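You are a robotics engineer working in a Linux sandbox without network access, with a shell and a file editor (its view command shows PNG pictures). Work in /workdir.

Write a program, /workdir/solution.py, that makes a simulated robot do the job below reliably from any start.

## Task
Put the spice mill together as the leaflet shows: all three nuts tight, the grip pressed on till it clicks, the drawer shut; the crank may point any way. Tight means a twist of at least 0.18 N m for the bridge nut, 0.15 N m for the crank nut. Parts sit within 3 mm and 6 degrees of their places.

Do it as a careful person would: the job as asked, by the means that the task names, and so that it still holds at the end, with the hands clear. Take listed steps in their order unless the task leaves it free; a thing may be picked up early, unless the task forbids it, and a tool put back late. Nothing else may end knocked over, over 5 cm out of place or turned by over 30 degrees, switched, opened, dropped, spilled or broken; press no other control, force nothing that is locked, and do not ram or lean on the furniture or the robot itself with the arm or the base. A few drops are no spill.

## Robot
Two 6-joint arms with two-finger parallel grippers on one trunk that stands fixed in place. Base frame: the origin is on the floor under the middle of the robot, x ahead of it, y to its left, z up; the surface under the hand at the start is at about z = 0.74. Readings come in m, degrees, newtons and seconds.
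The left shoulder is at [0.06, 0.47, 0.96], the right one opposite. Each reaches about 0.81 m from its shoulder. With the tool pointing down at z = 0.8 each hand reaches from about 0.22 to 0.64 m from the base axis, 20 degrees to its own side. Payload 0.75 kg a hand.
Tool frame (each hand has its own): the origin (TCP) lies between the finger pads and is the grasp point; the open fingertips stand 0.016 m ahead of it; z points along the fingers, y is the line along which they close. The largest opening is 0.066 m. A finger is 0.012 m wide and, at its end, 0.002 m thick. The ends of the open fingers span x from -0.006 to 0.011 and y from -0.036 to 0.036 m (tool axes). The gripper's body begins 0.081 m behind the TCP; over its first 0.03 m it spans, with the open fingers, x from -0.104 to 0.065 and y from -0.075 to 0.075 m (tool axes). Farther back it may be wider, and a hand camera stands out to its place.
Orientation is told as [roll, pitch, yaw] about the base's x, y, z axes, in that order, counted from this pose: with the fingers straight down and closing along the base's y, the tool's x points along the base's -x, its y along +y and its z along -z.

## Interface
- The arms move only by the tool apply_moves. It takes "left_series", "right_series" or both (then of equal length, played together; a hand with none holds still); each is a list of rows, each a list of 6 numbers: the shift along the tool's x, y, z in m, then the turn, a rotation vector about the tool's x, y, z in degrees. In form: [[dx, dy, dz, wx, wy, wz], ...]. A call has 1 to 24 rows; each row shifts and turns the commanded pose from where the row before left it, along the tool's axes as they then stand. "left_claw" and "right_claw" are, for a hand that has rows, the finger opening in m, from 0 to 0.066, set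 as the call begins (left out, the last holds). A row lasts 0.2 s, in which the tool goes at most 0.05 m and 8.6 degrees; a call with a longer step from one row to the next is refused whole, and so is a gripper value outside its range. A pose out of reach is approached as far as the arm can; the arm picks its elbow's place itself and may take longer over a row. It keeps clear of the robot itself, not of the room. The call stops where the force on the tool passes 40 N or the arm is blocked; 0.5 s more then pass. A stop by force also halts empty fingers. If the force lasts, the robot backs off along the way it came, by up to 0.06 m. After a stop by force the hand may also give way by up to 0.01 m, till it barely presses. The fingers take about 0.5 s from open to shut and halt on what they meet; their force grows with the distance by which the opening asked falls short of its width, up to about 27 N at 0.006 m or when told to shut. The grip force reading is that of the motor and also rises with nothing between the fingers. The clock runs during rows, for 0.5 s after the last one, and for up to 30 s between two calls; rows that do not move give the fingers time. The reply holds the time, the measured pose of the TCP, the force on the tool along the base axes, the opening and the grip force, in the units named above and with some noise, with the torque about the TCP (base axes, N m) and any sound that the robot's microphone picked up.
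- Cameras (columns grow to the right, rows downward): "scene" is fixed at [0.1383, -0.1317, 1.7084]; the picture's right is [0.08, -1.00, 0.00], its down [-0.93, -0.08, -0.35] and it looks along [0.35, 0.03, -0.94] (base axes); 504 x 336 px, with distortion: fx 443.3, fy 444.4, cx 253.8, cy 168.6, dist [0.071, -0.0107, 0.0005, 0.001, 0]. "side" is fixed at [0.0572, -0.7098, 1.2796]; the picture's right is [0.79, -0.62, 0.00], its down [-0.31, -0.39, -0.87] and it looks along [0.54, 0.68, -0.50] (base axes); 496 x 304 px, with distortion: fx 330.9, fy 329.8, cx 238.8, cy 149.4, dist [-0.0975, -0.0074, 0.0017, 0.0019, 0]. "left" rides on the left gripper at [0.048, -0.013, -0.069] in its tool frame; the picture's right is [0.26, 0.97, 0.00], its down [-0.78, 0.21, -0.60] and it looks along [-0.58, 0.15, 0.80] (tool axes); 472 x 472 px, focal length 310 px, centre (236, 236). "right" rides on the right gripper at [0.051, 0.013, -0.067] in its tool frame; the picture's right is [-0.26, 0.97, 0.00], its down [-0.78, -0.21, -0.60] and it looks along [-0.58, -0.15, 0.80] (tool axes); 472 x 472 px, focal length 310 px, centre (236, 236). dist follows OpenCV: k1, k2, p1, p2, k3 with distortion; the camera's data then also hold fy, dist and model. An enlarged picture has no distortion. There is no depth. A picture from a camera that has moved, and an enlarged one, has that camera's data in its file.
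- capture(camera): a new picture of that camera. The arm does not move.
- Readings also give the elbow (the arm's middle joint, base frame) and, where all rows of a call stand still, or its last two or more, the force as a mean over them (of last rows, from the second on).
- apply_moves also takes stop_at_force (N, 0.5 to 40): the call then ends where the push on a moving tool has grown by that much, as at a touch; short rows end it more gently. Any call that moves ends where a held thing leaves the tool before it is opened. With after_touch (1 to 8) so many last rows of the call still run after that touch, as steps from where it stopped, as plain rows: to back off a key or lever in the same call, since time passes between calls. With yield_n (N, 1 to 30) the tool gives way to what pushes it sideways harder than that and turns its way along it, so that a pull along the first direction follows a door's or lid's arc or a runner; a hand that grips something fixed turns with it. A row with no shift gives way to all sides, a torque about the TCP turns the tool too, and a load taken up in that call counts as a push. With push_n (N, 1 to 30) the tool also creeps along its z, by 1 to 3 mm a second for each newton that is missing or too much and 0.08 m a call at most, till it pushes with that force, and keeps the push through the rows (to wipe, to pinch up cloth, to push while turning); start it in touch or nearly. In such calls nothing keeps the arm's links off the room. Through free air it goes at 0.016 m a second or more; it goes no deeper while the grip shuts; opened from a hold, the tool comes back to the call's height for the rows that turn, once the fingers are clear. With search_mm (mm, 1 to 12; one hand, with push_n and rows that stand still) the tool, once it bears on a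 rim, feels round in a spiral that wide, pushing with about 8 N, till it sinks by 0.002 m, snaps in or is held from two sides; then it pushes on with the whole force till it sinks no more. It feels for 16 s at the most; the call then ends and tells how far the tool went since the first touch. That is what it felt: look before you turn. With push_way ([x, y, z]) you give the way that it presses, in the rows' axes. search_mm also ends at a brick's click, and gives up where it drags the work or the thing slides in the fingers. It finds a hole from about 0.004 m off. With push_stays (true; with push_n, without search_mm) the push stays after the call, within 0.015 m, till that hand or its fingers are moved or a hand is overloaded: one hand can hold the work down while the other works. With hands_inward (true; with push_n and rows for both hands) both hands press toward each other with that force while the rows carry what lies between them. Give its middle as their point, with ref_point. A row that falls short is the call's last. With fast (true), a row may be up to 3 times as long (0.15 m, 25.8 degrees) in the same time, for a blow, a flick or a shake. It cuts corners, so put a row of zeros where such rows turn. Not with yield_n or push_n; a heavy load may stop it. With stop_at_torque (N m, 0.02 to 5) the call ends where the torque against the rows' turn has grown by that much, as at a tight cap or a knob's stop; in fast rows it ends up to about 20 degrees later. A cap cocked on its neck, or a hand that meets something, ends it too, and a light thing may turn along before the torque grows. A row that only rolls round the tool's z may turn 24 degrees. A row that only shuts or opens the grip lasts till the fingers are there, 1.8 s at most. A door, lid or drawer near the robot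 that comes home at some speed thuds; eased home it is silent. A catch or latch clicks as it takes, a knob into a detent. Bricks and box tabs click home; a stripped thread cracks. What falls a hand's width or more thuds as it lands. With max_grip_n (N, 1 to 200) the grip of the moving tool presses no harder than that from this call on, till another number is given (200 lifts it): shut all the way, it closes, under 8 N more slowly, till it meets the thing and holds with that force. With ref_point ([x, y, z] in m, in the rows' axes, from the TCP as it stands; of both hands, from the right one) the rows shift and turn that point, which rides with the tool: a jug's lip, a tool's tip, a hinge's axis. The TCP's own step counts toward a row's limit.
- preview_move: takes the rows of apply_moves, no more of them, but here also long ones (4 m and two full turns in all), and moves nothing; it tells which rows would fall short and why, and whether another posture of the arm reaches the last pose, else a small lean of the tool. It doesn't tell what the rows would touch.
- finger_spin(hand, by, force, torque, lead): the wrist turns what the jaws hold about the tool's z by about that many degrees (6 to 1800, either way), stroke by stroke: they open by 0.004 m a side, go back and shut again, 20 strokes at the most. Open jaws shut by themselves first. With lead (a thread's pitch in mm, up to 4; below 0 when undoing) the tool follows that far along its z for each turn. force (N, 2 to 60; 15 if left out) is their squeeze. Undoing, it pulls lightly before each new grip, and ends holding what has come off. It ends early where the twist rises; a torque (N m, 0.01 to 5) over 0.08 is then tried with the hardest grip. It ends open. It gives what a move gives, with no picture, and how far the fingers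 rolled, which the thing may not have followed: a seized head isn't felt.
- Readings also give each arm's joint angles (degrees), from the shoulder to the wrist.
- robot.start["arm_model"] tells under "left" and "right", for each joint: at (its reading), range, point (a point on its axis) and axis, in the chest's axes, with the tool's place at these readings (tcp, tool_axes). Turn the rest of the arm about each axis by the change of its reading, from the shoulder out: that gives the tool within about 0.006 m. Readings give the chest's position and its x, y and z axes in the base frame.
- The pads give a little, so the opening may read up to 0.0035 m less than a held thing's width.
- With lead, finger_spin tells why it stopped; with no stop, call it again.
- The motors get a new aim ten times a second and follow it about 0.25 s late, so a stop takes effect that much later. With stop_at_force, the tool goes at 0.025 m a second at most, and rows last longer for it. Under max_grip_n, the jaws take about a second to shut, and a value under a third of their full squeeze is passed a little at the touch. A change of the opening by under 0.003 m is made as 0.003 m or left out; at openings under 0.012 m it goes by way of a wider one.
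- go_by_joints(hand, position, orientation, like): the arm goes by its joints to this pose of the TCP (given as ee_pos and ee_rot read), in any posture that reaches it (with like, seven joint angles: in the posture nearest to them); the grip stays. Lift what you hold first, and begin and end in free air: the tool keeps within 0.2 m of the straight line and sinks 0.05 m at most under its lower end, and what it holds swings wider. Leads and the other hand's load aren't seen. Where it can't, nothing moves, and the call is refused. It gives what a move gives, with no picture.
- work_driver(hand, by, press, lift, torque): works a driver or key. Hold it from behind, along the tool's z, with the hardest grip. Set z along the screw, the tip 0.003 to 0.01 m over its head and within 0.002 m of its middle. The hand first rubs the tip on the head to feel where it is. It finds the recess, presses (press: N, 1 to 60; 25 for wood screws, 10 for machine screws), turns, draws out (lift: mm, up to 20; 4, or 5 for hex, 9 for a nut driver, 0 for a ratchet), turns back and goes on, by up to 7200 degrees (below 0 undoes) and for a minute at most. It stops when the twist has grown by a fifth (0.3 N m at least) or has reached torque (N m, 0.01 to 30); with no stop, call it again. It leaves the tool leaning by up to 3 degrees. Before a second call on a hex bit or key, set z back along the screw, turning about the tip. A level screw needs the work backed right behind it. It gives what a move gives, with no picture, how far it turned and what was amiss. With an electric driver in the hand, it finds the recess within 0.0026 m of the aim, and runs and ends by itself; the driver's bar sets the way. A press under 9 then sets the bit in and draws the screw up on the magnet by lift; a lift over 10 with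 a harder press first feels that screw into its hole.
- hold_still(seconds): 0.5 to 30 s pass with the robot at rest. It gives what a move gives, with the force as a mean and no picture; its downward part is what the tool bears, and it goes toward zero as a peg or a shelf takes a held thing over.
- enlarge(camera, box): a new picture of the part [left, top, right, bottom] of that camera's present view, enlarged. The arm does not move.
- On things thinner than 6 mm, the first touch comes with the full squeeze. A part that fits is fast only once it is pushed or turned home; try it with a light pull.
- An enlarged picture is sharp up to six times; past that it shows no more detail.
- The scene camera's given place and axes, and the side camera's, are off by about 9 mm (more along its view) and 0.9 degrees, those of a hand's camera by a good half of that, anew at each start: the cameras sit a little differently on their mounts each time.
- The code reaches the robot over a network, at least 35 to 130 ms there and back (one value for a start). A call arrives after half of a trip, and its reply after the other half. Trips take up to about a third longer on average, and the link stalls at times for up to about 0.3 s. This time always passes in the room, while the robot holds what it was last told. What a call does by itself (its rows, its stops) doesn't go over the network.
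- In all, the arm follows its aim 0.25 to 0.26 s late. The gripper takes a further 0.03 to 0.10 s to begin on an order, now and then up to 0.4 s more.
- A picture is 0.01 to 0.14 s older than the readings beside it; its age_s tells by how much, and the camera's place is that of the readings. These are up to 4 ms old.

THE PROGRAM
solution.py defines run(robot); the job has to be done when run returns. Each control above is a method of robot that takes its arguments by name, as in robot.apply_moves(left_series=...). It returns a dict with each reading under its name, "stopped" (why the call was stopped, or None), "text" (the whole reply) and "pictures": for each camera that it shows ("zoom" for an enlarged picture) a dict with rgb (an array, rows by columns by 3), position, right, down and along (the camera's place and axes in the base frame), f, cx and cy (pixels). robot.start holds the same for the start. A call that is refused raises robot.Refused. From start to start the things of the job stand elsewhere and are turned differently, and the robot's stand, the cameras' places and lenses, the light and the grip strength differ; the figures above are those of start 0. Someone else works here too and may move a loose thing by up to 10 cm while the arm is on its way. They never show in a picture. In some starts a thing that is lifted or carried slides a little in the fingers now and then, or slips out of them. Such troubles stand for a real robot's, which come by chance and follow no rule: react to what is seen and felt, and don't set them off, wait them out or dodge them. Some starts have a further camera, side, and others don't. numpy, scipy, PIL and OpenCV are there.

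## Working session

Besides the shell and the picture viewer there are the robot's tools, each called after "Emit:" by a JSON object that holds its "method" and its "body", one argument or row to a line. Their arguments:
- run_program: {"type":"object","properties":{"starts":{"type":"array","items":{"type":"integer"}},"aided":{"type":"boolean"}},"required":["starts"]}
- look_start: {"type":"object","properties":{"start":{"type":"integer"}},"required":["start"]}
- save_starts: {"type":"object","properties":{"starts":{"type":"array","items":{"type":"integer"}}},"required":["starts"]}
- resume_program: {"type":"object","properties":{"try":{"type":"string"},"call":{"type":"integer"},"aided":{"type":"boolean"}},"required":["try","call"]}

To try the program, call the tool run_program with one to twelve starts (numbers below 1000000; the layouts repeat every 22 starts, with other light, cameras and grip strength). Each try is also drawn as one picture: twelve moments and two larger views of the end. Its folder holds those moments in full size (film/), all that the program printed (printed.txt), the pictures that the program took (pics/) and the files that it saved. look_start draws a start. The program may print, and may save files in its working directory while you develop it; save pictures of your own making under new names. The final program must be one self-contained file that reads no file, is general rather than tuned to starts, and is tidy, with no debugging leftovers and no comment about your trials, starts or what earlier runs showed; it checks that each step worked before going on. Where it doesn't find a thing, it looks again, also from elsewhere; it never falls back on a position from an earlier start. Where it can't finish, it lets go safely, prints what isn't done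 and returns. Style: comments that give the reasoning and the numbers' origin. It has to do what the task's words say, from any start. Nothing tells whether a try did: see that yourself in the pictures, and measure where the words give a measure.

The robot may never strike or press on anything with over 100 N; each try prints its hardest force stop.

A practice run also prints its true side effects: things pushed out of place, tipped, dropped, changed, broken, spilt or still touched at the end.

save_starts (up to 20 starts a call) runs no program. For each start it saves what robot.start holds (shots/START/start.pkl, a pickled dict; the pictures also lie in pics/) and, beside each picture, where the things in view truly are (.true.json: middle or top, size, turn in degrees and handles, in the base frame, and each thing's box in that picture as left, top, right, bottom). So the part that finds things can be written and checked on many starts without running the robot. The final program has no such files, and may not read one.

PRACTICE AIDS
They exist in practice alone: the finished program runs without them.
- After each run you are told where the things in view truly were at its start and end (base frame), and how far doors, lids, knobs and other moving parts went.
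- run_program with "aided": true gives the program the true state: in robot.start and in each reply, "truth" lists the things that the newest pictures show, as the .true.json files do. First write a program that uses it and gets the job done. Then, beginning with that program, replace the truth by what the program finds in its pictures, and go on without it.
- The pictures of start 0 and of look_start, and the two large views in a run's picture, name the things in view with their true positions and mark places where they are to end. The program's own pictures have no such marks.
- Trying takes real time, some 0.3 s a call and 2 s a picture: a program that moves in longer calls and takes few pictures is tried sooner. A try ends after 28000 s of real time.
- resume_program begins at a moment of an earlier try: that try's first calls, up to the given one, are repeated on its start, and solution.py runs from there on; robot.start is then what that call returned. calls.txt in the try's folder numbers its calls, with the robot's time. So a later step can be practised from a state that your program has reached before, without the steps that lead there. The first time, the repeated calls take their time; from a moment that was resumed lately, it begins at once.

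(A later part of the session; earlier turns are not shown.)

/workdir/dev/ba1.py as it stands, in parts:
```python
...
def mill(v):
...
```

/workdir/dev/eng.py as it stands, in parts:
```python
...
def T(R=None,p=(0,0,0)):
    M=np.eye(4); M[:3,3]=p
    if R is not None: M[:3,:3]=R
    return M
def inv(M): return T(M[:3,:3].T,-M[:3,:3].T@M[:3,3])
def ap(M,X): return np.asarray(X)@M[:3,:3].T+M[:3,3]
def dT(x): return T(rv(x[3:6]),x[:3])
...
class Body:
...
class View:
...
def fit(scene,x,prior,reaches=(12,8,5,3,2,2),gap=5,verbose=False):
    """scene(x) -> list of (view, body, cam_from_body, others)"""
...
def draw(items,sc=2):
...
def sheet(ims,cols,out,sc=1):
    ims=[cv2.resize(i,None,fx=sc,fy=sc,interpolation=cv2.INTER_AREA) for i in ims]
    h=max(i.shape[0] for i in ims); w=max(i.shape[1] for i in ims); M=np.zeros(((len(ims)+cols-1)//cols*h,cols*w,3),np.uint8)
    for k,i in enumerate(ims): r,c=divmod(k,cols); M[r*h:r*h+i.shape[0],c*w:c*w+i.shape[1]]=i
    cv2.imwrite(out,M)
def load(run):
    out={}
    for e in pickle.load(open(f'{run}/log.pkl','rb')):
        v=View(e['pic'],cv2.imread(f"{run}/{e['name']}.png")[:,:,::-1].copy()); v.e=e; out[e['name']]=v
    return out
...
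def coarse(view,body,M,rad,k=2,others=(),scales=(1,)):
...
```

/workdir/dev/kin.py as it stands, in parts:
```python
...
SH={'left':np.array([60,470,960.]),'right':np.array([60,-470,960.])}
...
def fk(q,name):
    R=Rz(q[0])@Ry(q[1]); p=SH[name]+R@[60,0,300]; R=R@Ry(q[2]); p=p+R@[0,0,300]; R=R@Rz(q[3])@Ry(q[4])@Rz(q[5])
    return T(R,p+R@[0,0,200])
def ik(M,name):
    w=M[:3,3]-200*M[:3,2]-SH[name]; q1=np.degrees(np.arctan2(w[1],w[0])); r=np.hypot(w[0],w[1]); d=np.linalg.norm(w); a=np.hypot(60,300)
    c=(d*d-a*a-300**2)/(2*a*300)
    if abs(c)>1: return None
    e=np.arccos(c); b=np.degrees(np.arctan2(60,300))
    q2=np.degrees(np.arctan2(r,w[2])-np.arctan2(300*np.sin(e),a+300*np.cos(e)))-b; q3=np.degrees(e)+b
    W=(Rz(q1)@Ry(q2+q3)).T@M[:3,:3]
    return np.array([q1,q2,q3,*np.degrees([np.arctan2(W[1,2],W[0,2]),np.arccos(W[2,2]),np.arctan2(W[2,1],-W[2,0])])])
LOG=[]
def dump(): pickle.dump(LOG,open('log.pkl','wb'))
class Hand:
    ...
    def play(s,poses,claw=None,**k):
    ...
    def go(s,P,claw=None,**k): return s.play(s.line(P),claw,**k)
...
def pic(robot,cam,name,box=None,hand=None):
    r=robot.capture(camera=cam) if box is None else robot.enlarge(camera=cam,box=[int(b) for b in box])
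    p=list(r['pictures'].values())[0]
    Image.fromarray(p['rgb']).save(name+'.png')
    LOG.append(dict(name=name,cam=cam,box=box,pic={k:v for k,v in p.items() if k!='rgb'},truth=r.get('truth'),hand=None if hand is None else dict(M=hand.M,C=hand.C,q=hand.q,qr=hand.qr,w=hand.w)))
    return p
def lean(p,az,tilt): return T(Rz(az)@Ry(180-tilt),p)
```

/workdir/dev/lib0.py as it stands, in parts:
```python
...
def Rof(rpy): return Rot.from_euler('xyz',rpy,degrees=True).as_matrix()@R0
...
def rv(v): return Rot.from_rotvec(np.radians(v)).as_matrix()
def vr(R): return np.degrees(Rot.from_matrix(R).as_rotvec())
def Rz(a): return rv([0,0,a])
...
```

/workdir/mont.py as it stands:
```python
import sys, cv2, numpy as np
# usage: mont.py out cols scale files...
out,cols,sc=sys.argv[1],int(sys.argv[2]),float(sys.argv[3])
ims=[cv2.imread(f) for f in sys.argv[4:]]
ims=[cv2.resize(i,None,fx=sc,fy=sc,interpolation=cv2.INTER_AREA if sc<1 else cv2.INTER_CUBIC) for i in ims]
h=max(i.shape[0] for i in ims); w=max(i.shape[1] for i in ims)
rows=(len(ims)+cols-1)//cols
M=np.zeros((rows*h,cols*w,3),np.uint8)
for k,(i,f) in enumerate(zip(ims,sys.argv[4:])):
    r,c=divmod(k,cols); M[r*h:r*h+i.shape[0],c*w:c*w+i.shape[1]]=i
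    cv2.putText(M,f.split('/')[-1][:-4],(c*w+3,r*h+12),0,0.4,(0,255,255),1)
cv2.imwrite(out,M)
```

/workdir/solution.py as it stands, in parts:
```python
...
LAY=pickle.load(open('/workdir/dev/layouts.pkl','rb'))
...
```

Emit:
{"method": "run_program", "body": {
  "starts": [4,1,6],
  "aided": true
}}

```text
start 4: the program ran to its end; ended at 324 s after 189 calls; force stops 0; side effects: none; picture: runs/008_start4/film.png
truly, at the start (base frame, m): spice drawer middle [0.524, -0.171, 0.756], turned 22.0 degrees; burr spindle middle [0.697, 0.129, 0.805], turned -90.0 degrees; ring burr middle [0.487, 0.367, 0.753], turned -27.0 degrees; copper hopper middle [0.543, 0.259, 0.757], turned -71.0 degrees; mill bridge middle [0.638, -0.199, 0.747], turned -85.0 degrees; mill crank middle [0.469, 0.136, 0.752], turned 64.0 degrees; bridge nut middle [0.492, -0.322, 0.748], turned 177.0 degrees; bridge nut middle [0.559, -0.314, 0.748], turned 114.0 degrees; crank nut middle [0.44, -0.237, 0.749], turned 49.0 degrees; crank grip middle [0.397, -0.133, 0.752], turned 170.0 degrees; spindle block middle [0.697, 0.129, 0.749], turned -90.0 degrees
truly, at the end (base frame, m): spice drawer middle [0.524, -0.171, 0.756], turned 22.0 degrees; burr spindle middle [0.697, 0.129, 0.805], turned -90.0 degrees; ring burr middle [0.487, 0.367, 0.753], turned -27.0 degrees; copper hopper middle [0.543, 0.259, 0.757], turned -71.0 degrees; mill bridge middle [0.638, -0.199, 0.747], turned -85.0 degrees; mill crank middle [0.469, 0.136, 0.752], turned 64.0 degrees; bridge nut middle [0.492, -0.322, 0.748], turned 177.0 degrees; bridge nut middle [0.559, -0.314, 0.748], turned 114.0 degrees; crank nut middle [0.44, -0.237, 0.749], turned 49.0 degrees;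 crank grip middle [0.397, -0.133, 0.752], turned 170.0 degrees; drip dish middle [0.387, 0.54, 0.748], turned -90.0 degrees; steel infuser middle [0.497, 0.51, 0.763], turned -90.0 degrees; small oak shelf middle [0.489, 0.66, 0.747], turned -90.0 degrees; tank lid middle [0.372, 0.72, 0.753], turned -90.0 degrees; drip nozzle middle [0.621, 0.51, 0.768], turned -90.0 degrees; water tank middle [0.627, 0.59, 0.791], turned -90.0 degrees
[[  0.25  -0.78  -0.58  48.74]
 [  0.97   0.2    0.15 -11.95]
 [  0.    -0.6    0.8  -69.39]
 [  0.     0.     0.     1.  ]]
[[ -0.26  -0.77  -0.58  49.09]
 [  0.97  -0.21  -0.15  12.31]
 [ -0.    -0.6    0.8  -69.75]
 [  0.     0.     0.     1.  ]]

start 1: the program ran to its end; ended at 326 s after 190 calls; force stops 0; side effects: none; picture: runs/008_start1/film.png
truly, at the start (base frame, m): spice drawer middle [0.336, 0.236, 0.756], turned -79.0 degrees; burr spindle middle [0.487, 0.167, 0.805], turned -69.0 degrees; ring burr middle [0.342, 0.135, 0.753], turned -93.0 degrees; copper hopper middle [0.629, 0.295, 0.757], turned -1.0 degrees; mill bridge middle [0.232, -0.13, 0.747], turned 91.0 degrees; mill crank middle [0.482, -0.087, 0.752], turned 174.0 degrees; bridge nut middle [0.418, -0.256, 0.748], turned 110.0 degrees; bridge nut middle [0.364, -0.071, 0.748], turned -103.0 degrees; crank nut middle [0.303, -0.078, 0.749], turned 134.0 degrees; crank grip middle [0.559, 0.013, 0.752], turned 128.0 degrees; spindle block middle [0.487, 0.167, 0.749], turned -69.0 degrees; leaflet middle [0.726, -0.056, 0.873], turned -87.0 degrees
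truly, at the end (base frame, m): spice drawer middle [0.336, 0.236, 0.756], turned -79.0 degrees; burr spindle middle [0.487, 0.167, 0.805], turned -69.0 degrees; ring burr middle [0.342, 0.135, 0.753], turned -93.0 degrees; copper hopper middle [0.629, 0.295, 0.757], turned -1.0 degrees; mill bridge middle [0.232, -0.13, 0.747], turned 91.0 degrees; mill crank middle [0.482, -0.087, 0.752], turned 174.0 degrees; bridge nut middle [0.418, -0.256, 0.748], turned 110.0 degrees; bridge nut middle [0.364, -0.071, 0.748], turned -103.0 degrees; crank nut middle [0.303, -0.078, 0.749], turned 134.0 degrees; crank grip middle [0.559, 0.013, 0.752], turned 128.0 degrees; steel infuser middle [0.397, 0.56, 0.763], turned -90.0 degrees; drip dish middle [0.287, 0.59, 0.748], turned -90.0 degrees; drip nozzle middle [0.521, 0.56, 0.768], turned -90.0 degrees; water tank middle [0.527, 0.64, 0.791], turned -90.0 degrees; small oak shelf middle [0.389, 0.71, 0.747], turned -90.0 degrees; glassware block middle [0.527, 0.64, 0.754], turned -90.0 degrees
[[  0.26  -0.78  -0.57  47.06]
 [  0.97   0.21   0.15 -12.68]
 [ -0.    -0.59   0.8  -68.77]
 [  0.     0.     0.     1.  ]]
[[ -0.26  -0.77  -0.58  49.94]
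 [  0.97  -0.21  -0.15  11.89]
 [ -0.    -0.6    0.8  -69.84]
 [  0.     0.     0.     1.  ]]

start 6: the program ran to its end; ended at 301 s after 182 calls; force stops 0; side effects: none; picture: runs/008_start6/film.png
truly, at the start (base frame, m): spice drawer middle [0.348, 0.296, 0.756], turned -101.0 degrees; burr spindle middle [0.524, 0.118, 0.805], turned -76.0 degrees; ring burr middle [0.604, 0.204, 0.753], turned 17.0 degrees; copper hopper middle [0.337, 0.424, 0.757], turned -40.0 degrees; mill bridge middle [0.231, -0.139, 0.747], turned 108.0 degrees; mill crank middle [0.34, -0.276, 0.752], turned 85.0 degrees; bridge nut middle [0.411, 0.136, 0.748], turned -18.0 degrees; bridge nut middle [0.494, -0.058, 0.748], turned 139.0 degrees; crank nut middle [0.475, -0.121, 0.749], turned 23.0 degrees; crank grip middle [0.211, -0.004, 0.752], turned -165.0 degrees; spindle block middle [0.524, 0.118, 0.749], turned -76.0 degrees; leaflet middle [0.701, -0.076, 0.873], turned -96.0 degrees
truly, at the end (base frame, m): spice drawer middle [0.348, 0.296, 0.756], turned -101.0 degrees; burr spindle middle [0.524, 0.118, 0.805], turned -76.0 degrees; ring burr middle [0.604, 0.204, 0.753], turned 17.0 degrees; copper hopper middle [0.337, 0.424, 0.757], turned -40.0 degrees; mill bridge middle [0.231, -0.139, 0.747], turned 108.0 degrees; mill crank middle [0.34, -0.276, 0.752], turned 85.0 degrees; bridge nut middle [0.411, 0.136, 0.748], turned -18.0 degrees; bridge nut middle [0.494, -0.058, 0.748], turned 139.0 degrees; crank nut middle [0.475, -0.121, 0.749], turned 23.0 degrees; crank grip middle [0.211, -0.004, 0.752], turned -165.0 degrees; steel infuser middle [0.347, 0.56, 0.763], turned -90.0 degrees; drip nozzle middle [0.471,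 0.56, 0.768], turned -90.0 degrees; drip dish middle [0.237, 0.59, 0.748], turned -90.0 degrees; water tank middle [0.477, 0.64, 0.791], turned -90.0 degrees; cacao vial middle [0.427, -0.67, 0.784], turned -69.0 degrees; glassware block middle [0.477, 0.64, 0.754], turned -90.0 degrees
[[  0.26  -0.78  -0.58  47.5 ]
 [  0.97   0.21   0.15 -13.03]
 [  0.    -0.6    0.8  -69.17]
 [  0.     0.     0.     1.  ]]
[[ -0.26  -0.77  -0.58  50.05]
 [  0.97  -0.21  -0.15  12.29]
 [ -0.    -0.6    0.8  -69.85]
 [  0.     0.     0.     1.  ]]
```

```bash
cd /workdir; R=runs/008_start4; python3 mont.py /tmp/m.png 3 1.1 $R/right_f{66,26,0}.png $R/left_f{66,26,0}.png
```

```text
(no output)
```

View /tmp/m.png

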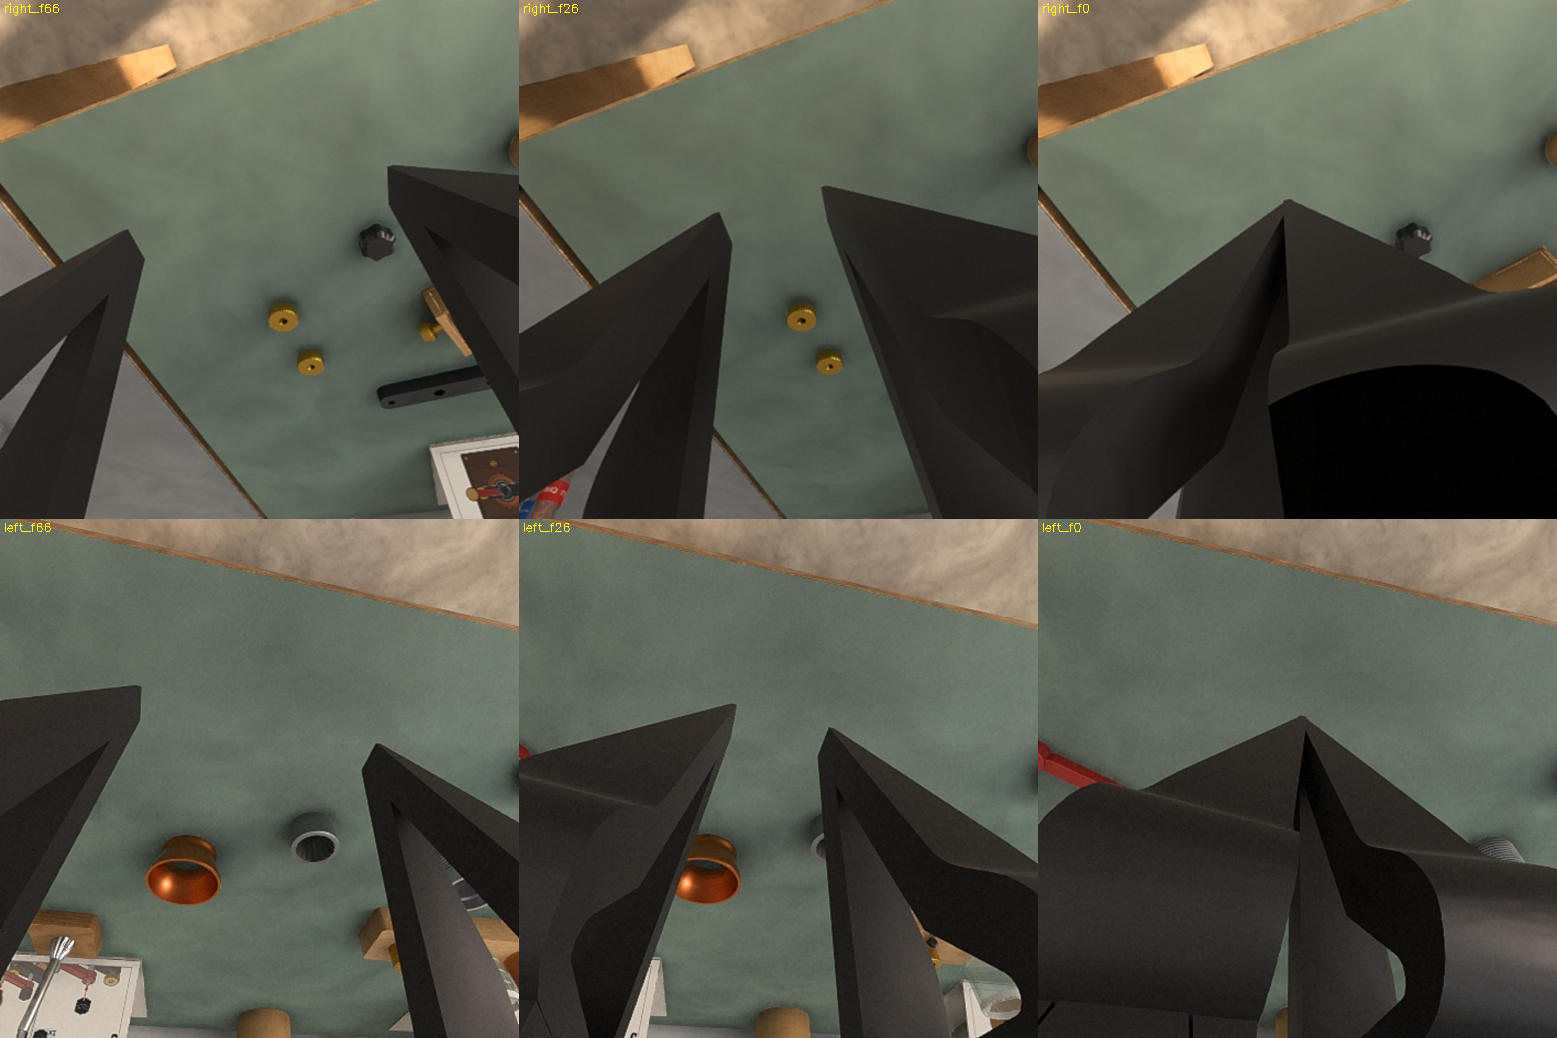

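```bash
cd /workdir; cat > dev/fing0.py <<'E'
import sys; sys.path.insert(0,'/workdir/dev')
from eng import *
from functools import lru_cache
D=dict(z0=16,xa0=6,xb0=-6,i0=0,o0=2,xa1=24,xb1=-22,ia1=3,ib1=3,oa1=14,ob1=14)
K=list(D); nd=len(K)
@lru_cache(100)
def fingers(v):
    d=type('d',(),dict(zip(K,v))); out=[]
    tip=np.array([[d.xa0,d.i0,d.z0],[d.xa0,d.o0,d.z0],[d.xb0,d.o0,d.z0],[d.xb0,d.i0,d.z0]])
    root=np.array([[d.xa1,d.ia1,-35],[d.xa1,d.oa1,-35],[d.xb1,d.ob1,-35],[d.xb1,d.ib1,-35]])
    L=np.array([root,tip,np.tile(tip.mean(0),(4,1))])
    return [Body([('k',L)]),Body([('k',(L*[1,-1,1])[:,::-1])])]
sets=[]
for run in ('008_start4','008_start1','008_start6'):
    V=load('runs/'+run)
    for n in ('left','right'):
        vs=[V[f'{n}_f{w}'] for w in (66,45,26)]; CT=inv(vs[0].e['hand']['M'])@vs[0].T; sets.append((vs,CT))
def items(vs,CT,F):
    return [(v,f,inv(CT)@T(p=[0,s*v.e['hand']['w']/2,0]),()) for v in vs for f,s in zip(F,(1,-1))]
F=fingers(tuple(D.values())); x0=np.r_[list(D.values()),np.zeros(6*len(sets))]
for i,(vs,CT) in enumerate(sets):
    print([v.e['hand']['w'] for v in vs])
def scene(x):
    F=fingers(tuple(x[:nd])); return sum([items(vs,CT@dT(x[nd+6*i:]),F) for i,(vs,CT) in enumerate(sets)],[])
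if __name__=='__main__':
    sig=np.r_[[0.01,3,3,0.01,1,10,10,5,5,10,10],np.tile([3,3,3,.4,.4,.4],len(sets))]
    x,C,q=fit(scene,x0,lambda x:(x-x0)/sig*5,(50,40,30,25,20,15,12,10),verbose=True)
    x,C,q=fit(scene,x,lambda x:(x-x0)/sig,(8,6,5,4,3,2,2),verbose=True)
    print({k:float(round(v,2)) for k,v in zip(K,x)}); print(x[nd:].reshape(-1,6).round(2))
    ims=draw(scene(x)); sheet(ims[:6],3,'/tmp/m.png',0.55)
E
python3 dev/fing0.py
```

```text
[65.9, 45.0, 25.9]
[65.9, 45.0, 25.9]
[65.9, 44.900000000000006, 26.0]
[65.9, 44.900000000000006, 26.0]
[66.0, 45.0, 26.0]
[66.0, 45.0, 26.0]
50 3650 inl 0.584 rms 1.968
40 4375 inl 0.966 rms 0.569
30 4506 inl 0.97 rms 0.438
25 4564 inl 0.97 rms 0.403
20 4563 inl 0.972 rms 0.367
15 4566 inl 0.972 rms 0.344
12 4565 inl 0.973 rms 0.329
10 4566 inl 0.974 rms 0.319
8 4566 inl 0.977 rms 0.279
6 4577 inl 0.973 rms 0.258
5 4581 inl 0.973 rms 0.243
4 4584 inl 0.973 rms 0.223
3 4586 inl 0.973 rms 0.197
2 4585 inl 0.97 rms 0.161
2 4588 inl 0.97 rms 0.161
{'z0': 16.0, 'xa0': 7.53, 'xb0': -2.89, 'i0': 0.0, 'o0': 0.21, 'xa1': 17.16, 'xb1': -20.85, 'ia1': 24.93, 'ib1': 5.0, 'oa1': 24.8, 'ob1': 14.0}
[[ 0.24  0.07  1.23 -0.13 -0.08  0.07]
 [ 1.   -1.31 10.06  0.74 -0.13 -0.07]
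 [ 4.37 -1.35 -4.71 -0.4   0.35 -0.06]
 [ 2.56  4.05 -4.07  0.13  0.16  0.59]
 [-0.27 -0.87 -7.88  0.06 -0.24 -0.17]
 [-0.62  2.73  8.71  0.06  0.29  0.71]]
```

View /tmp/m.png

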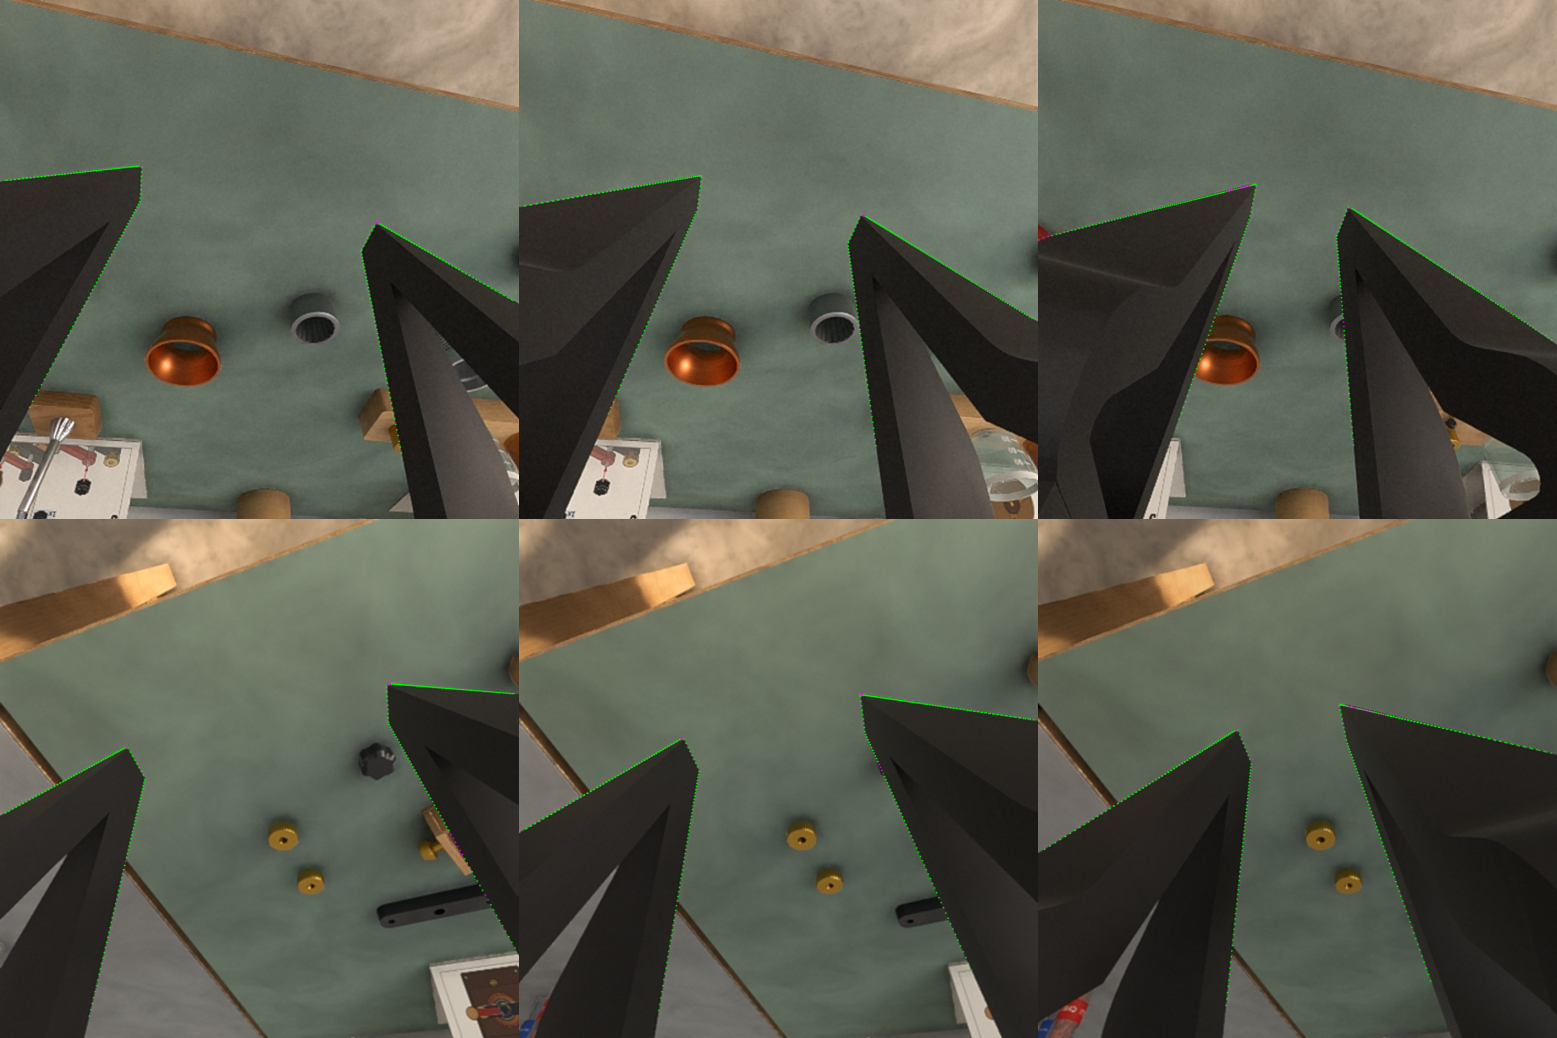

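```bash
cd /workdir; cat > dev/fing1.py <<'E'
import sys; sys.path.insert(0,'/workdir/dev')
from fing0 import *
D.update(xa0=7.53,xb0=-2.89,o0=0.2,xa1=17.16,xb1=-20.85,ia1=24.7,ib1=5,oa1=24.8)
for i in range(20):
    s=pickle.load(open(f'shots/{i}/start.pkl','rb'))
    for n in ('left','right'):
        v=View(s['pictures'][n],s['pictures'][n]['rgb']); v.e=dict(hand=dict(w=s[n+'_gripper_width']*1e3)); sets.append(([v],inv(T(Rof(s[n+'_ee_rot']),np.array(s[n+'_ee_pos'])*1e3))@v.T))
F=fingers(tuple(D.values())); out=[]
for vs,CT in sets:
    x,C,q=fit(lambda x:items(vs,CT@dT(x),F),np.zeros(6),lambda x:x/[1,1,2,.1,.1,.1],(50,40,30,25,20,15,12,10))
    x,C,q=fit(lambda x:items(vs,CT@dT(x),F),x,lambda x:x/[3,3,6,.4,.4,.4],(8,6,4,3,2,2))
    out.append(np.r_[(CT@dT(x))[:3,3],CT[:3,3],CT[:3,:3]@x[3:],q])
out=np.array(out); np.set_printoptions(precision=2,suppress=True,linewidth=200)
print(out[:12]); print(out[::2].mean(0),out[1::2].mean(0),out[::2].std(0),out[:,-1].min(),sep='\n')
pickle.dump([CT@dT(np.zeros(6)) for vs,CT in sets[:6]],open('/tmp/ct.pkl','wb'))
E
python3 dev/fing1.py
cat > dev/kfit0.py <<'E'
import sys; sys.path.insert(0,'/workdir/dev')
from ba1 import *
import fing0
from kin import fk,SH
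D.update(top=73.5,tx0=-48,tx1=48,tth=15.6,bx0=-84,bx1=56,by=66,bth=7.3,hexr=6.1,hexh=4.2,tip=56.2,cy=46,oy=30,oz=41.7,scx=-72,scy=56.2)
b=mill(tuple(D.values())); LAY=pickle.load(open('dev/layouts.pkl','rb'))
fing0.D.update(xa0=7.53,xb0=-2.89,o0=0.2,xa1=17.16,xb1=-20.85,ia1=24.7,ib1=5,oa1=24.8); F=fing0.fingers(tuple(fing0.D.values()))
out={}
for st in (4,1,6):
    V=load(f'runs/008_start{st}'); W=T(Rz(0),[*LAY[st]['mill'][:2],740])
    for n in ('left','right'):
        vs=[V[f'{n}_f{w}'] for w in (66,45,26)]; CT=inv(vs[0].e['hand']['M'])@vs[0].T
        x,C,q=fit(lambda x:fing0.items(vs,CT@dT(x),F),np.zeros(6),lambda x:x/[1,1,2,.1,.1,.1],(50,40,30,25,20,15,12,10))
        x,C,q=fit(lambda x:fing0.items(vs,CT@dT(x),F),x,lambda x:x/[3,3,6,.4,.4,.4],(8,6,4,3,2,2)); CT=CT@dT(x); L=[]
        for k in range(22):
            v=V[f'{n}_v{k:02d}']; h=v.e['hand']; oth=[(f,M) for _,f,M,_ in fing0.items([v],CT,F)]
            M=coarse(v,b,inv(h['M']@CT)@W,120,3,oth,scales=(0.94,0.97,1,1.03,1.06))
            sc=lambda x:[(v,b,M@T(p=[0,0,70])@dT(x)@T(p=[0,0,-70]),oth)]
            x,C,q=fit(sc,np.zeros(6),lambda x:x/1,(20,16,12,10)); x,C,q=fit(sc,x,lambda x:x/5,(8,6,4,3,2,2))
            L.append(dict(h,TM=inv(sc(x)[0][2])@inv(CT),quality=q,cov=C))
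        out[st,n]=L; print(st,n,np.round([l['quality'] for l in L],2))
pickle.dump(out,open('dev/kdata.pkl','wb'))
E
python3 dev/kfit0.py
```

```text
[65.9, 45.0, 25.9]
[65.9, 45.0, 25.9]
[65.9, 44.900000000000006, 26.0]
[65.9, 44.900000000000006, 26.0]
[66.0, 45.0, 26.0]
[66.0, 45.0, 26.0]
[[ 47.38 -11.89 -68.73  48.12 -12.33 -69.59  -0.01  -0.09   0.1    0.97]
 [ 42.42  12.29 -60.61  47.52  12.62 -69.4   -0.07   0.79   0.02   0.95]
 [ 51.68  -9.26 -72.62  46.85 -12.48 -69.55  -0.34  -0.28  -0.26   0.96]
 [ 46.5   14.34 -74.89  48.    12.08 -69.12  -0.51   0.04   0.38   0.98]
 [ 52.34 -14.38 -75.8   47.24 -12.74 -69.89   0.31   0.03   0.     0.96]
 [ 41.04   9.67 -64.3   48.07  12.17 -69.58  -0.65  -0.07   0.4    0.99]
 [ 52.88 -17.33 -72.68  47.34 -12.35 -69.79   0.06  -0.07  -0.67   0.97]
 [ 51.99  13.34 -55.44  50.22  13.05 -67.25  -0.1    0.27   0.13   0.3 ]
 [ 51.52  -9.36 -72.72  47.04 -12.99 -69.56  -0.38  -0.16  -0.3    0.99]
 [ 46.48  14.48 -74.76  48.28  12.24 -69.23  -0.48   0.06   0.42   0.96]
 [ 55.83 -11.5  -78.11  47.36 -12.29 -69.67  -0.16  -0.46  -0.24   0.97]
 [ 50.2   12.33 -71.51  47.73  11.88 -69.43   0.11  -0.09   0.16   0.98]]
[ 48.32 -12.66 -71.02  47.61 -12.42 -69.58  -0.05  -0.05  -0.23   0.97]
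[ 45.4   13.1  -66.36  47.84  12.52 -69.3   -0.05  -0.06   0.17   0.91]
[4.16 3.05 5.46 0.55 0.43 0.33 0.19 0.22 0.21 0.01]
0.29757383465766907
[65.9, 45.0, 25.9]
[65.9, 45.0, 25.9]
[65.9, 44.900000000000006, 26.0]
[65.9, 44.900000000000006, 26.0]
[66.0, 45.0, 26.0]
[66.0, 45.0, 26.0]
4 left [0.73 0.79 0.75 0.69 0.77 0.75 0.87 0.83 0.75 0.78 0.68 0.86 0.68 0.87
 0.72 0.82 0.83 0.69 0.75 0.74 0.84 0.75]
4 right [0.83 0.83 0.78 0.75 0.83 0.75 0.82 0.75 0.8  0.79 0.86 0.77 0.78 0.72
 0.82 0.85 0.83 0.72 0.78 0.83 0.82 0.8 ]
1 left [0.73 0.76 0.81 0.71 0.81 0.84 0.71 0.73 0.72 0.78 0.8  0.79 0.78 0.73
 0.79 0.72 0.8  0.82 0.72 0.74 0.82 0.73]
1 right [0.79 0.77 0.78 0.81 0.84 0.81 0.77 0.81 0.82 0.83 0.8  0.79 0.83 0.8
 0.8  0.83 0.87 0.87 0.77 0.83 0.83 0.76]
6 left [0.84 0.75 0.83 0.76 0.71 0.79 0.75 0.73 0.77 0.8  0.79 0.81 0.73 0.74
 0.73 0.74 0.64 0.81 0.8  0.64 0.67 0.68]
6 right [0.84 0.82 0.85 0.84 0.84 0.8  0.85 0.87 0.82 0.77 0.9  0.83 0.82 0.83
 0.79 0.82 0.85 0.82 0.79 0.84 0.78 0.85]
```

```bash
cd /workdir; cat > dev/kfit1.py <<'E'
import sys; sys.path.insert(0,'/workdir/dev')
from kin import *
from scipy.optimize import least_squares
np.set_printoptions(precision=2,suppress=True,linewidth=200)
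K=pickle.load(open('dev/kdata.pkl','rb')); LAY=pickle.load(open('dev/layouts.pkl','rb'))
def grav(q):
    # gravity moments about each joint, arbitrary masses (kg, m)
    R=np.eye(3); p=np.zeros(3); P=[];A=[]
    for j,(ax,l) in enumerate((((0,0,1),(0,0,0)),((0,1,0),(60,0,300)),((0,1,0),(0,0,200)),((0,0,1),(0,0,100)),((0,1,0),(0,0,100)),((0,0,1),(0,0,100)))):
        P.append(p); A.append(R@ax); R=R@rv(np.array(ax)*q[j]); p=p+R@l
    m=[(P[1]+P[2])/2,P[3],P[5]+R@[-10,0,0]]; ms=[0.8,0.6,0.9]; first=[1,2,5]
    return np.array([sum(np.cross((c-P[j])/1e3,[0,0,-9.8*k])@A[j] for c,k,f in zip(m,ms,first) if f>=j) for j in range(6)])
def run(st,terms,show=False):
    def model(x,l,n):
        q=l['q']; d=x[:6].copy(); g=l.setdefault('g',grav(q))
        if 'flex' in terms: d+=x[6:12]*g
        if 'sign' in terms: d+=x[12:18]*np.tanh(g/0.05)
        if 'scale' in terms: d+=x[18:24]*(q-l['qm'])/50
        if 'lag' in terms: d+=x[30:36]*(ik(l['C'],n)-q)
        if 'dir' in terms: d+=x[36:42]*l['dir']
        M=fk(q+d,n)
        return M@dT(x[24:30]) if 'tool' in terms else M
    N=42
    for n in ('left','right'):
        L=K[st,n]; qm=np.mean([l['q'] for l in L],0)
        for i,l in enumerate(L): l['qm']=qm; l['dir']=np.sign(l['q']-L[i-1]['q'])*(i>0)
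    def res(x):
        W=T(Rz(x[2]),[*(x[:2]+LAY[st]['mill'][:2]),740+x[3]]); r=[]
        for i,n in enumerate(('left','right')):
            for l in K[st,n]:
                A=model(x[4+N*i:],l,n); B=W@l['TM']; Dm=B@inv(A); c=W[:3,3]+[0,0,70]
                r.append(np.r_[ap(Dm,c)-c,vr(Dm[:3,:3])*5,])
        return np.r_[np.ravel(r),x[4:]*0.2,x[:4]*[.05,.05,.5,1]]
    s=least_squares(res,np.zeros(4+2*N)); r=s.fun[:44*6].reshape(-1,6)/[1,1,1,5,5,5]
    print(st,terms,'rms',np.sqrt((r**2).mean(0)),'W',s.x[:4])
    if show:
        for i in range(2): print(s.x[4+N*i:4+N*(i+1)].reshape(-1,6)[[k for k,t in enumerate(('off','flex','sign','scale','tool','lag','dir')) if k==0 or t in terms]])
    return r
if __name__=='__main__':
  for st in (4,1):
    run(st,(),True); run(st,('flex',)); run(st,('flex','tool')); run(st,('flex','tool','dir'),True); run(st,('flex','tool','sign')); run(st,('flex','tool','scale'));run(st,('flex','tool','lag'))
E
python3 dev/kfit1.py
```

```text
4 () rms [0.54 0.86 0.52 0.11 0.12 0.09] W [-0.73 -1.23 -0.15 -0.25]
[[-0.31  0.02  0.28  0.82  0.84  3.11]]
[[ 0.07 -0.31  0.67 -0.32  0.68  3.38]]
4 ('flex',) rms [0.46 0.66 0.51 0.1  0.12 0.09] W [-0.99 -1.22 -0.16 -0.16]
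4 ('flex', 'tool') rms [0.36 0.33 0.41 0.08 0.09 0.06] W [-1.75 -1.11 -0.1   0.18]
4 ('flex', 'tool', 'dir') rms [0.31 0.32 0.39 0.07 0.09 0.06] W [-1.7  -1.1  -0.12  0.16]
[[-0.31  0.14 -0.33  0.83  0.99  1.55]
 [ 0.   -0.01  0.09 -0.05 -0.05 -0.38]
 [ 1.94 -0.25 -0.    0.07  0.16  1.55]
 [-0.    0.01  0.02  0.05  0.03  0.02]]
[[ 0.08 -0.25  0.04 -0.34  0.93  1.68]
 [-0.   -0.    0.08 -0.12 -0.33  0.27]
 [ 1.75  0.09 -0.07 -0.11  0.18  1.68]
 [ 0.01  0.    0.04  0.05  0.03  0.02]]
4 ('flex', 'tool', 'sign') rms [0.33 0.33 0.4  0.08 0.09 0.06] W [-1.81 -1.21 -0.1   0.23]
4 ('flex', 'tool', 'scale') rms [0.34 0.31 0.33 0.07 0.08 0.06] W [-1.18 -0.85 -0.06  0.02]
4 ('flex', 'tool', 'lag') rms [0.33 0.31 0.32 0.07 0.09 0.06] W [-1.74 -1.26 -0.13  0.16]
1 () rms [0.9  0.9  0.71 0.15 0.14 0.08] W [10.79  1.58 -0.44  0.1 ]
[[-0.97  0.45 -0.17  3.58 -1.53  1.55]]
[[-0.4   0.02 -0.35  1.37 -1.33  1.22]]
1 ('flex',) rms [0.86 0.72 0.58 0.14 0.16 0.08] W [11.25  1.85 -0.38 -0.14]
1 ('flex', 'tool') rms [0.48 0.4  0.49 0.12 0.13 0.07] W [ 8.23  3.9  -0.04  0.67]
1 ('flex', 'tool', 'dir') rms [0.4  0.37 0.5  0.11 0.12 0.06] W [ 8.2   3.95 -0.04  0.65]
[[-1.04  0.08 -0.16  3.52 -1.45  0.58]
 [ 0.    0.02  0.06 -0.17 -0.18 -0.01]
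 [ 2.43 -0.42 -0.66 -0.28  0.07  0.58]
 [ 0.02  0.05  0.07  0.03  0.04  0.04]]
[[-0.26  0.51 -1.54  1.41 -1.24  0.49]
 [-0.   -0.04  0.22 -0.03 -0.02  1.14]
 [ 1.31  0.67 -0.74 -0.13  0.09  0.49]
 [-0.02  0.01  0.01  0.04  0.04  0.  ]]
1 ('flex', 'tool', 'sign') rms [0.48 0.39 0.5  0.11 0.12 0.06] W [ 8.3   3.74 -0.05  0.63]
1 ('flex', 'tool', 'scale') rms [0.44 0.34 0.52 0.11 0.12 0.06] W [ 9.11  3.59 -0.05  0.48]
1 ('flex', 'tool', 'lag') rms [0.41 0.36 0.49 0.11 0.12 0.06] W [ 7.9   3.97 -0.02  0.67]
```

```bash
cd /workdir
cat > dev/plotlay.py <<'E'
import pickle,cv2,numpy as np
L=pickle.load(open('dev/layouts.pkl','rb')); ims=[]
for i,l in L.items():
    im=np.full((300,400,3),255,np.uint8); P=lambda x,y:(int(200-y*0.38),int(300-(x-150)*0.4))
    def box(c,sx,sy,yaw,col):
        a=np.radians(yaw); R=np.array([[np.cos(a),-np.sin(a)],[np.sin(a),np.cos(a)]])
        cv2.polylines(im,[np.array([P(*(np.array(c)+R@[u*sx/2,v*sy/2])) for u,v in((1,1),(1,-1),(-1,-1),(-1,1))])],True,col,1)
    m=l['mill']; box((m[0]-14,m[1]),140,132,0,(0,0,120)); box(m[:2],96,120,0,(0,0,120))
    for sy in (470,-470):
        for r in (600,720): cv2.polylines(im,[np.array([P(60+r*np.cos(a),sy+r*np.sin(a)) for a in np.linspace(-1.6,1.6,60)])],False,(200,200,200),1)
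    for t in l['things']:
        c=np.array(t['centre'][:2])*1e3; s=np.array(t['size'])*1e3
        if t['name']=='leaflet': box(c,s[0],s[1],t['yaw'],(100,100,100)); continue
        box(c,s[0],s[1],t['yaw'],(0,120,0)); 
        if t['name']!='spindle block': cv2.putText(im,{'bridge nut':'n','crank nut':'cn','mill bridge':'br','mill crank':'cr','crank grip':'GRIP'}.get(t['name'],t['name'].split()[-1][:4]),P(*c),0,0.38,(200,0,0),1)
    cv2.putText(im,str(i),(5,15),0,0.6,(0,0,0),2); cv2.rectangle(im,(0,0),(399,299),(0,0,0)); ims.append(im)
cv2.imwrite('/tmp/m.png',np.vstack([np.hstack(ims[k:k+4]) for k in range(0,20,4)]))
E
python3 dev/plotlay.py
cat > solution.py <<'E'
import sys; sys.path.insert(0,'/workdir/dev')
from kin import *
def run(robot):
    L=Hand(robot,'left'); R=Hand(robot,'right')
    L.go(lean([330,330,1000],-45,0)); R.go(lean([400,-150,950],0,0))
    L.go(lean([400,150,985],-90,52))
    for k,(az,w) in enumerate(((0,66),(90,66),(90,26),(45,26),(-90,26))):
        R.go(lean([400,-150,920],az,0),claw=w); R.play([R.C]); pic(robot,'left',f'g{k}',[86,60,386,360],hand=R); LOG[-1]['left']=L.M
    dump()
E
```

```text
(no output)
```

View /tmp/m.png

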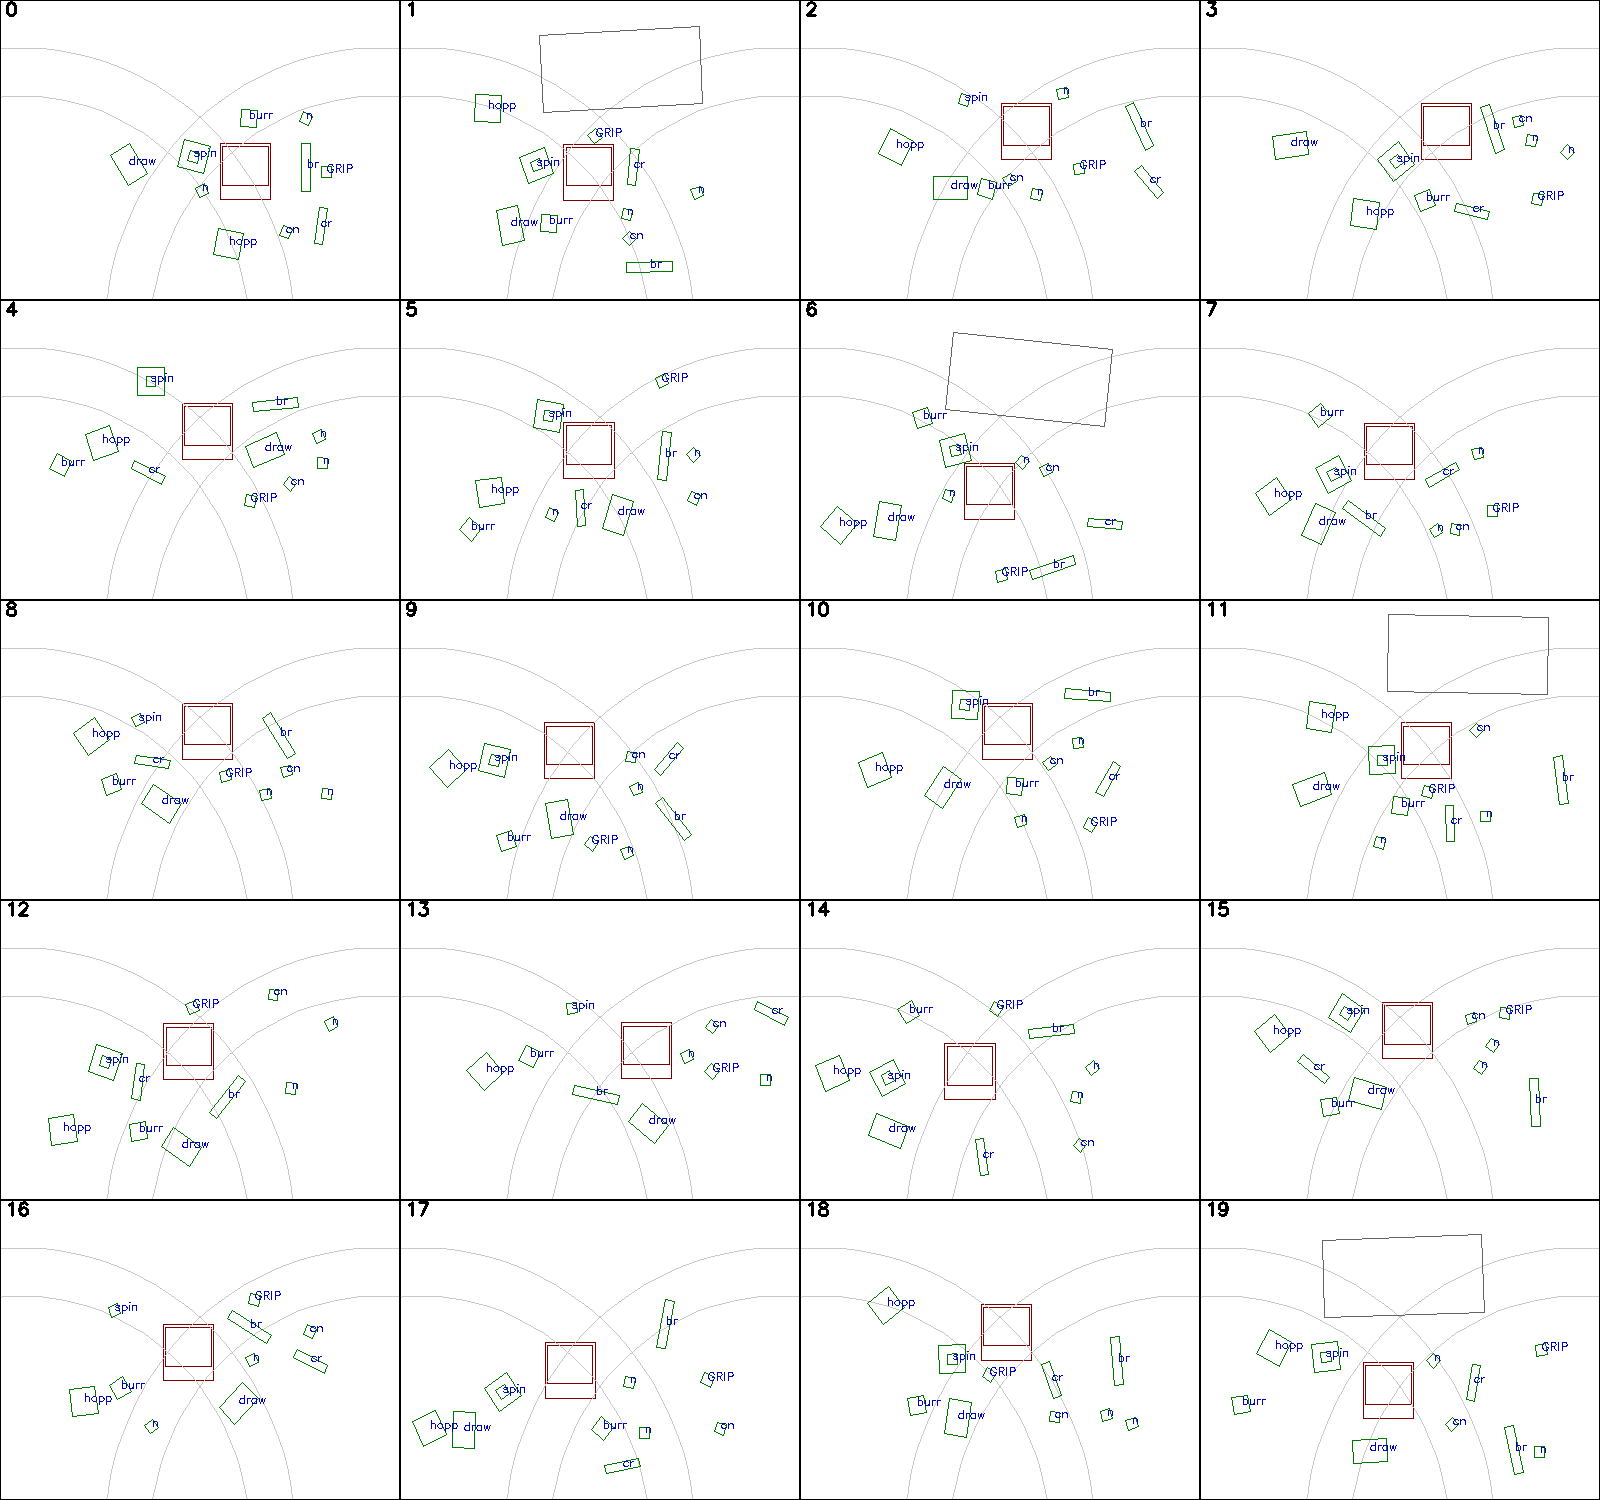

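Emit:
{"method": "run_program", "body": {
  "starts": [4],
  "aided": true
}}

```text
start 4: the program ran to its end; ended at 22 s after 18 calls; force stops 0; side effects: none; picture: runs/009_start4/film.png
truly, at the start (base frame, m): spice drawer middle [0.524, -0.171, 0.756], turned 22.0 degrees; burr spindle middle [0.697, 0.129, 0.805], turned -90.0 degrees; ring burr middle [0.487, 0.367, 0.753], turned -27.0 degrees; copper hopper middle [0.543, 0.259, 0.757], turned -71.0 degrees; mill bridge middle [0.638, -0.199, 0.747], turned -85.0 degrees; mill crank middle [0.469, 0.136, 0.752], turned 64.0 degrees; bridge nut middle [0.492, -0.322, 0.748], turned 177.0 degrees; bridge nut middle [0.559, -0.314, 0.748], turned 114.0 degrees; crank nut middle [0.44, -0.237, 0.749], turned 49.0 degrees; crank grip middle [0.397, -0.133, 0.752], turned 170.0 degrees; spindle block middle [0.697, 0.129, 0.749], turned -90.0 degrees
truly, at the end (base frame, m): spice drawer middle [0.524, -0.171, 0.756], turned 22.0 degrees; burr spindle middle [0.697, 0.129, 0.805], turned -90.0 degrees; ring burr middle [0.487, 0.367, 0.753], turned -27.0 degrees; copper hopper middle [0.543, 0.259, 0.757], turned -71.0 degrees; mill bridge middle [0.638, -0.199, 0.747], turned -85.0 degrees; mill crank middle [0.469, 0.136, 0.752], turned 64.0 degrees; bridge nut middle [0.492, -0.322, 0.748], turned 177.0 degrees; bridge nut middle [0.559, -0.314, 0.748], turned 114.0 degrees; crank nut middle [0.44, -0.237, 0.749], turned 49.0 degrees; crank grip middle [0.397, -0.133, 0.752], turned 170.0 degrees; spindle block middle [0.697, 0.129, 0.749], turned -90.0 degrees; steel infuser middle [0.497, 0.51, 0.763], turned -90.0 degrees
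```

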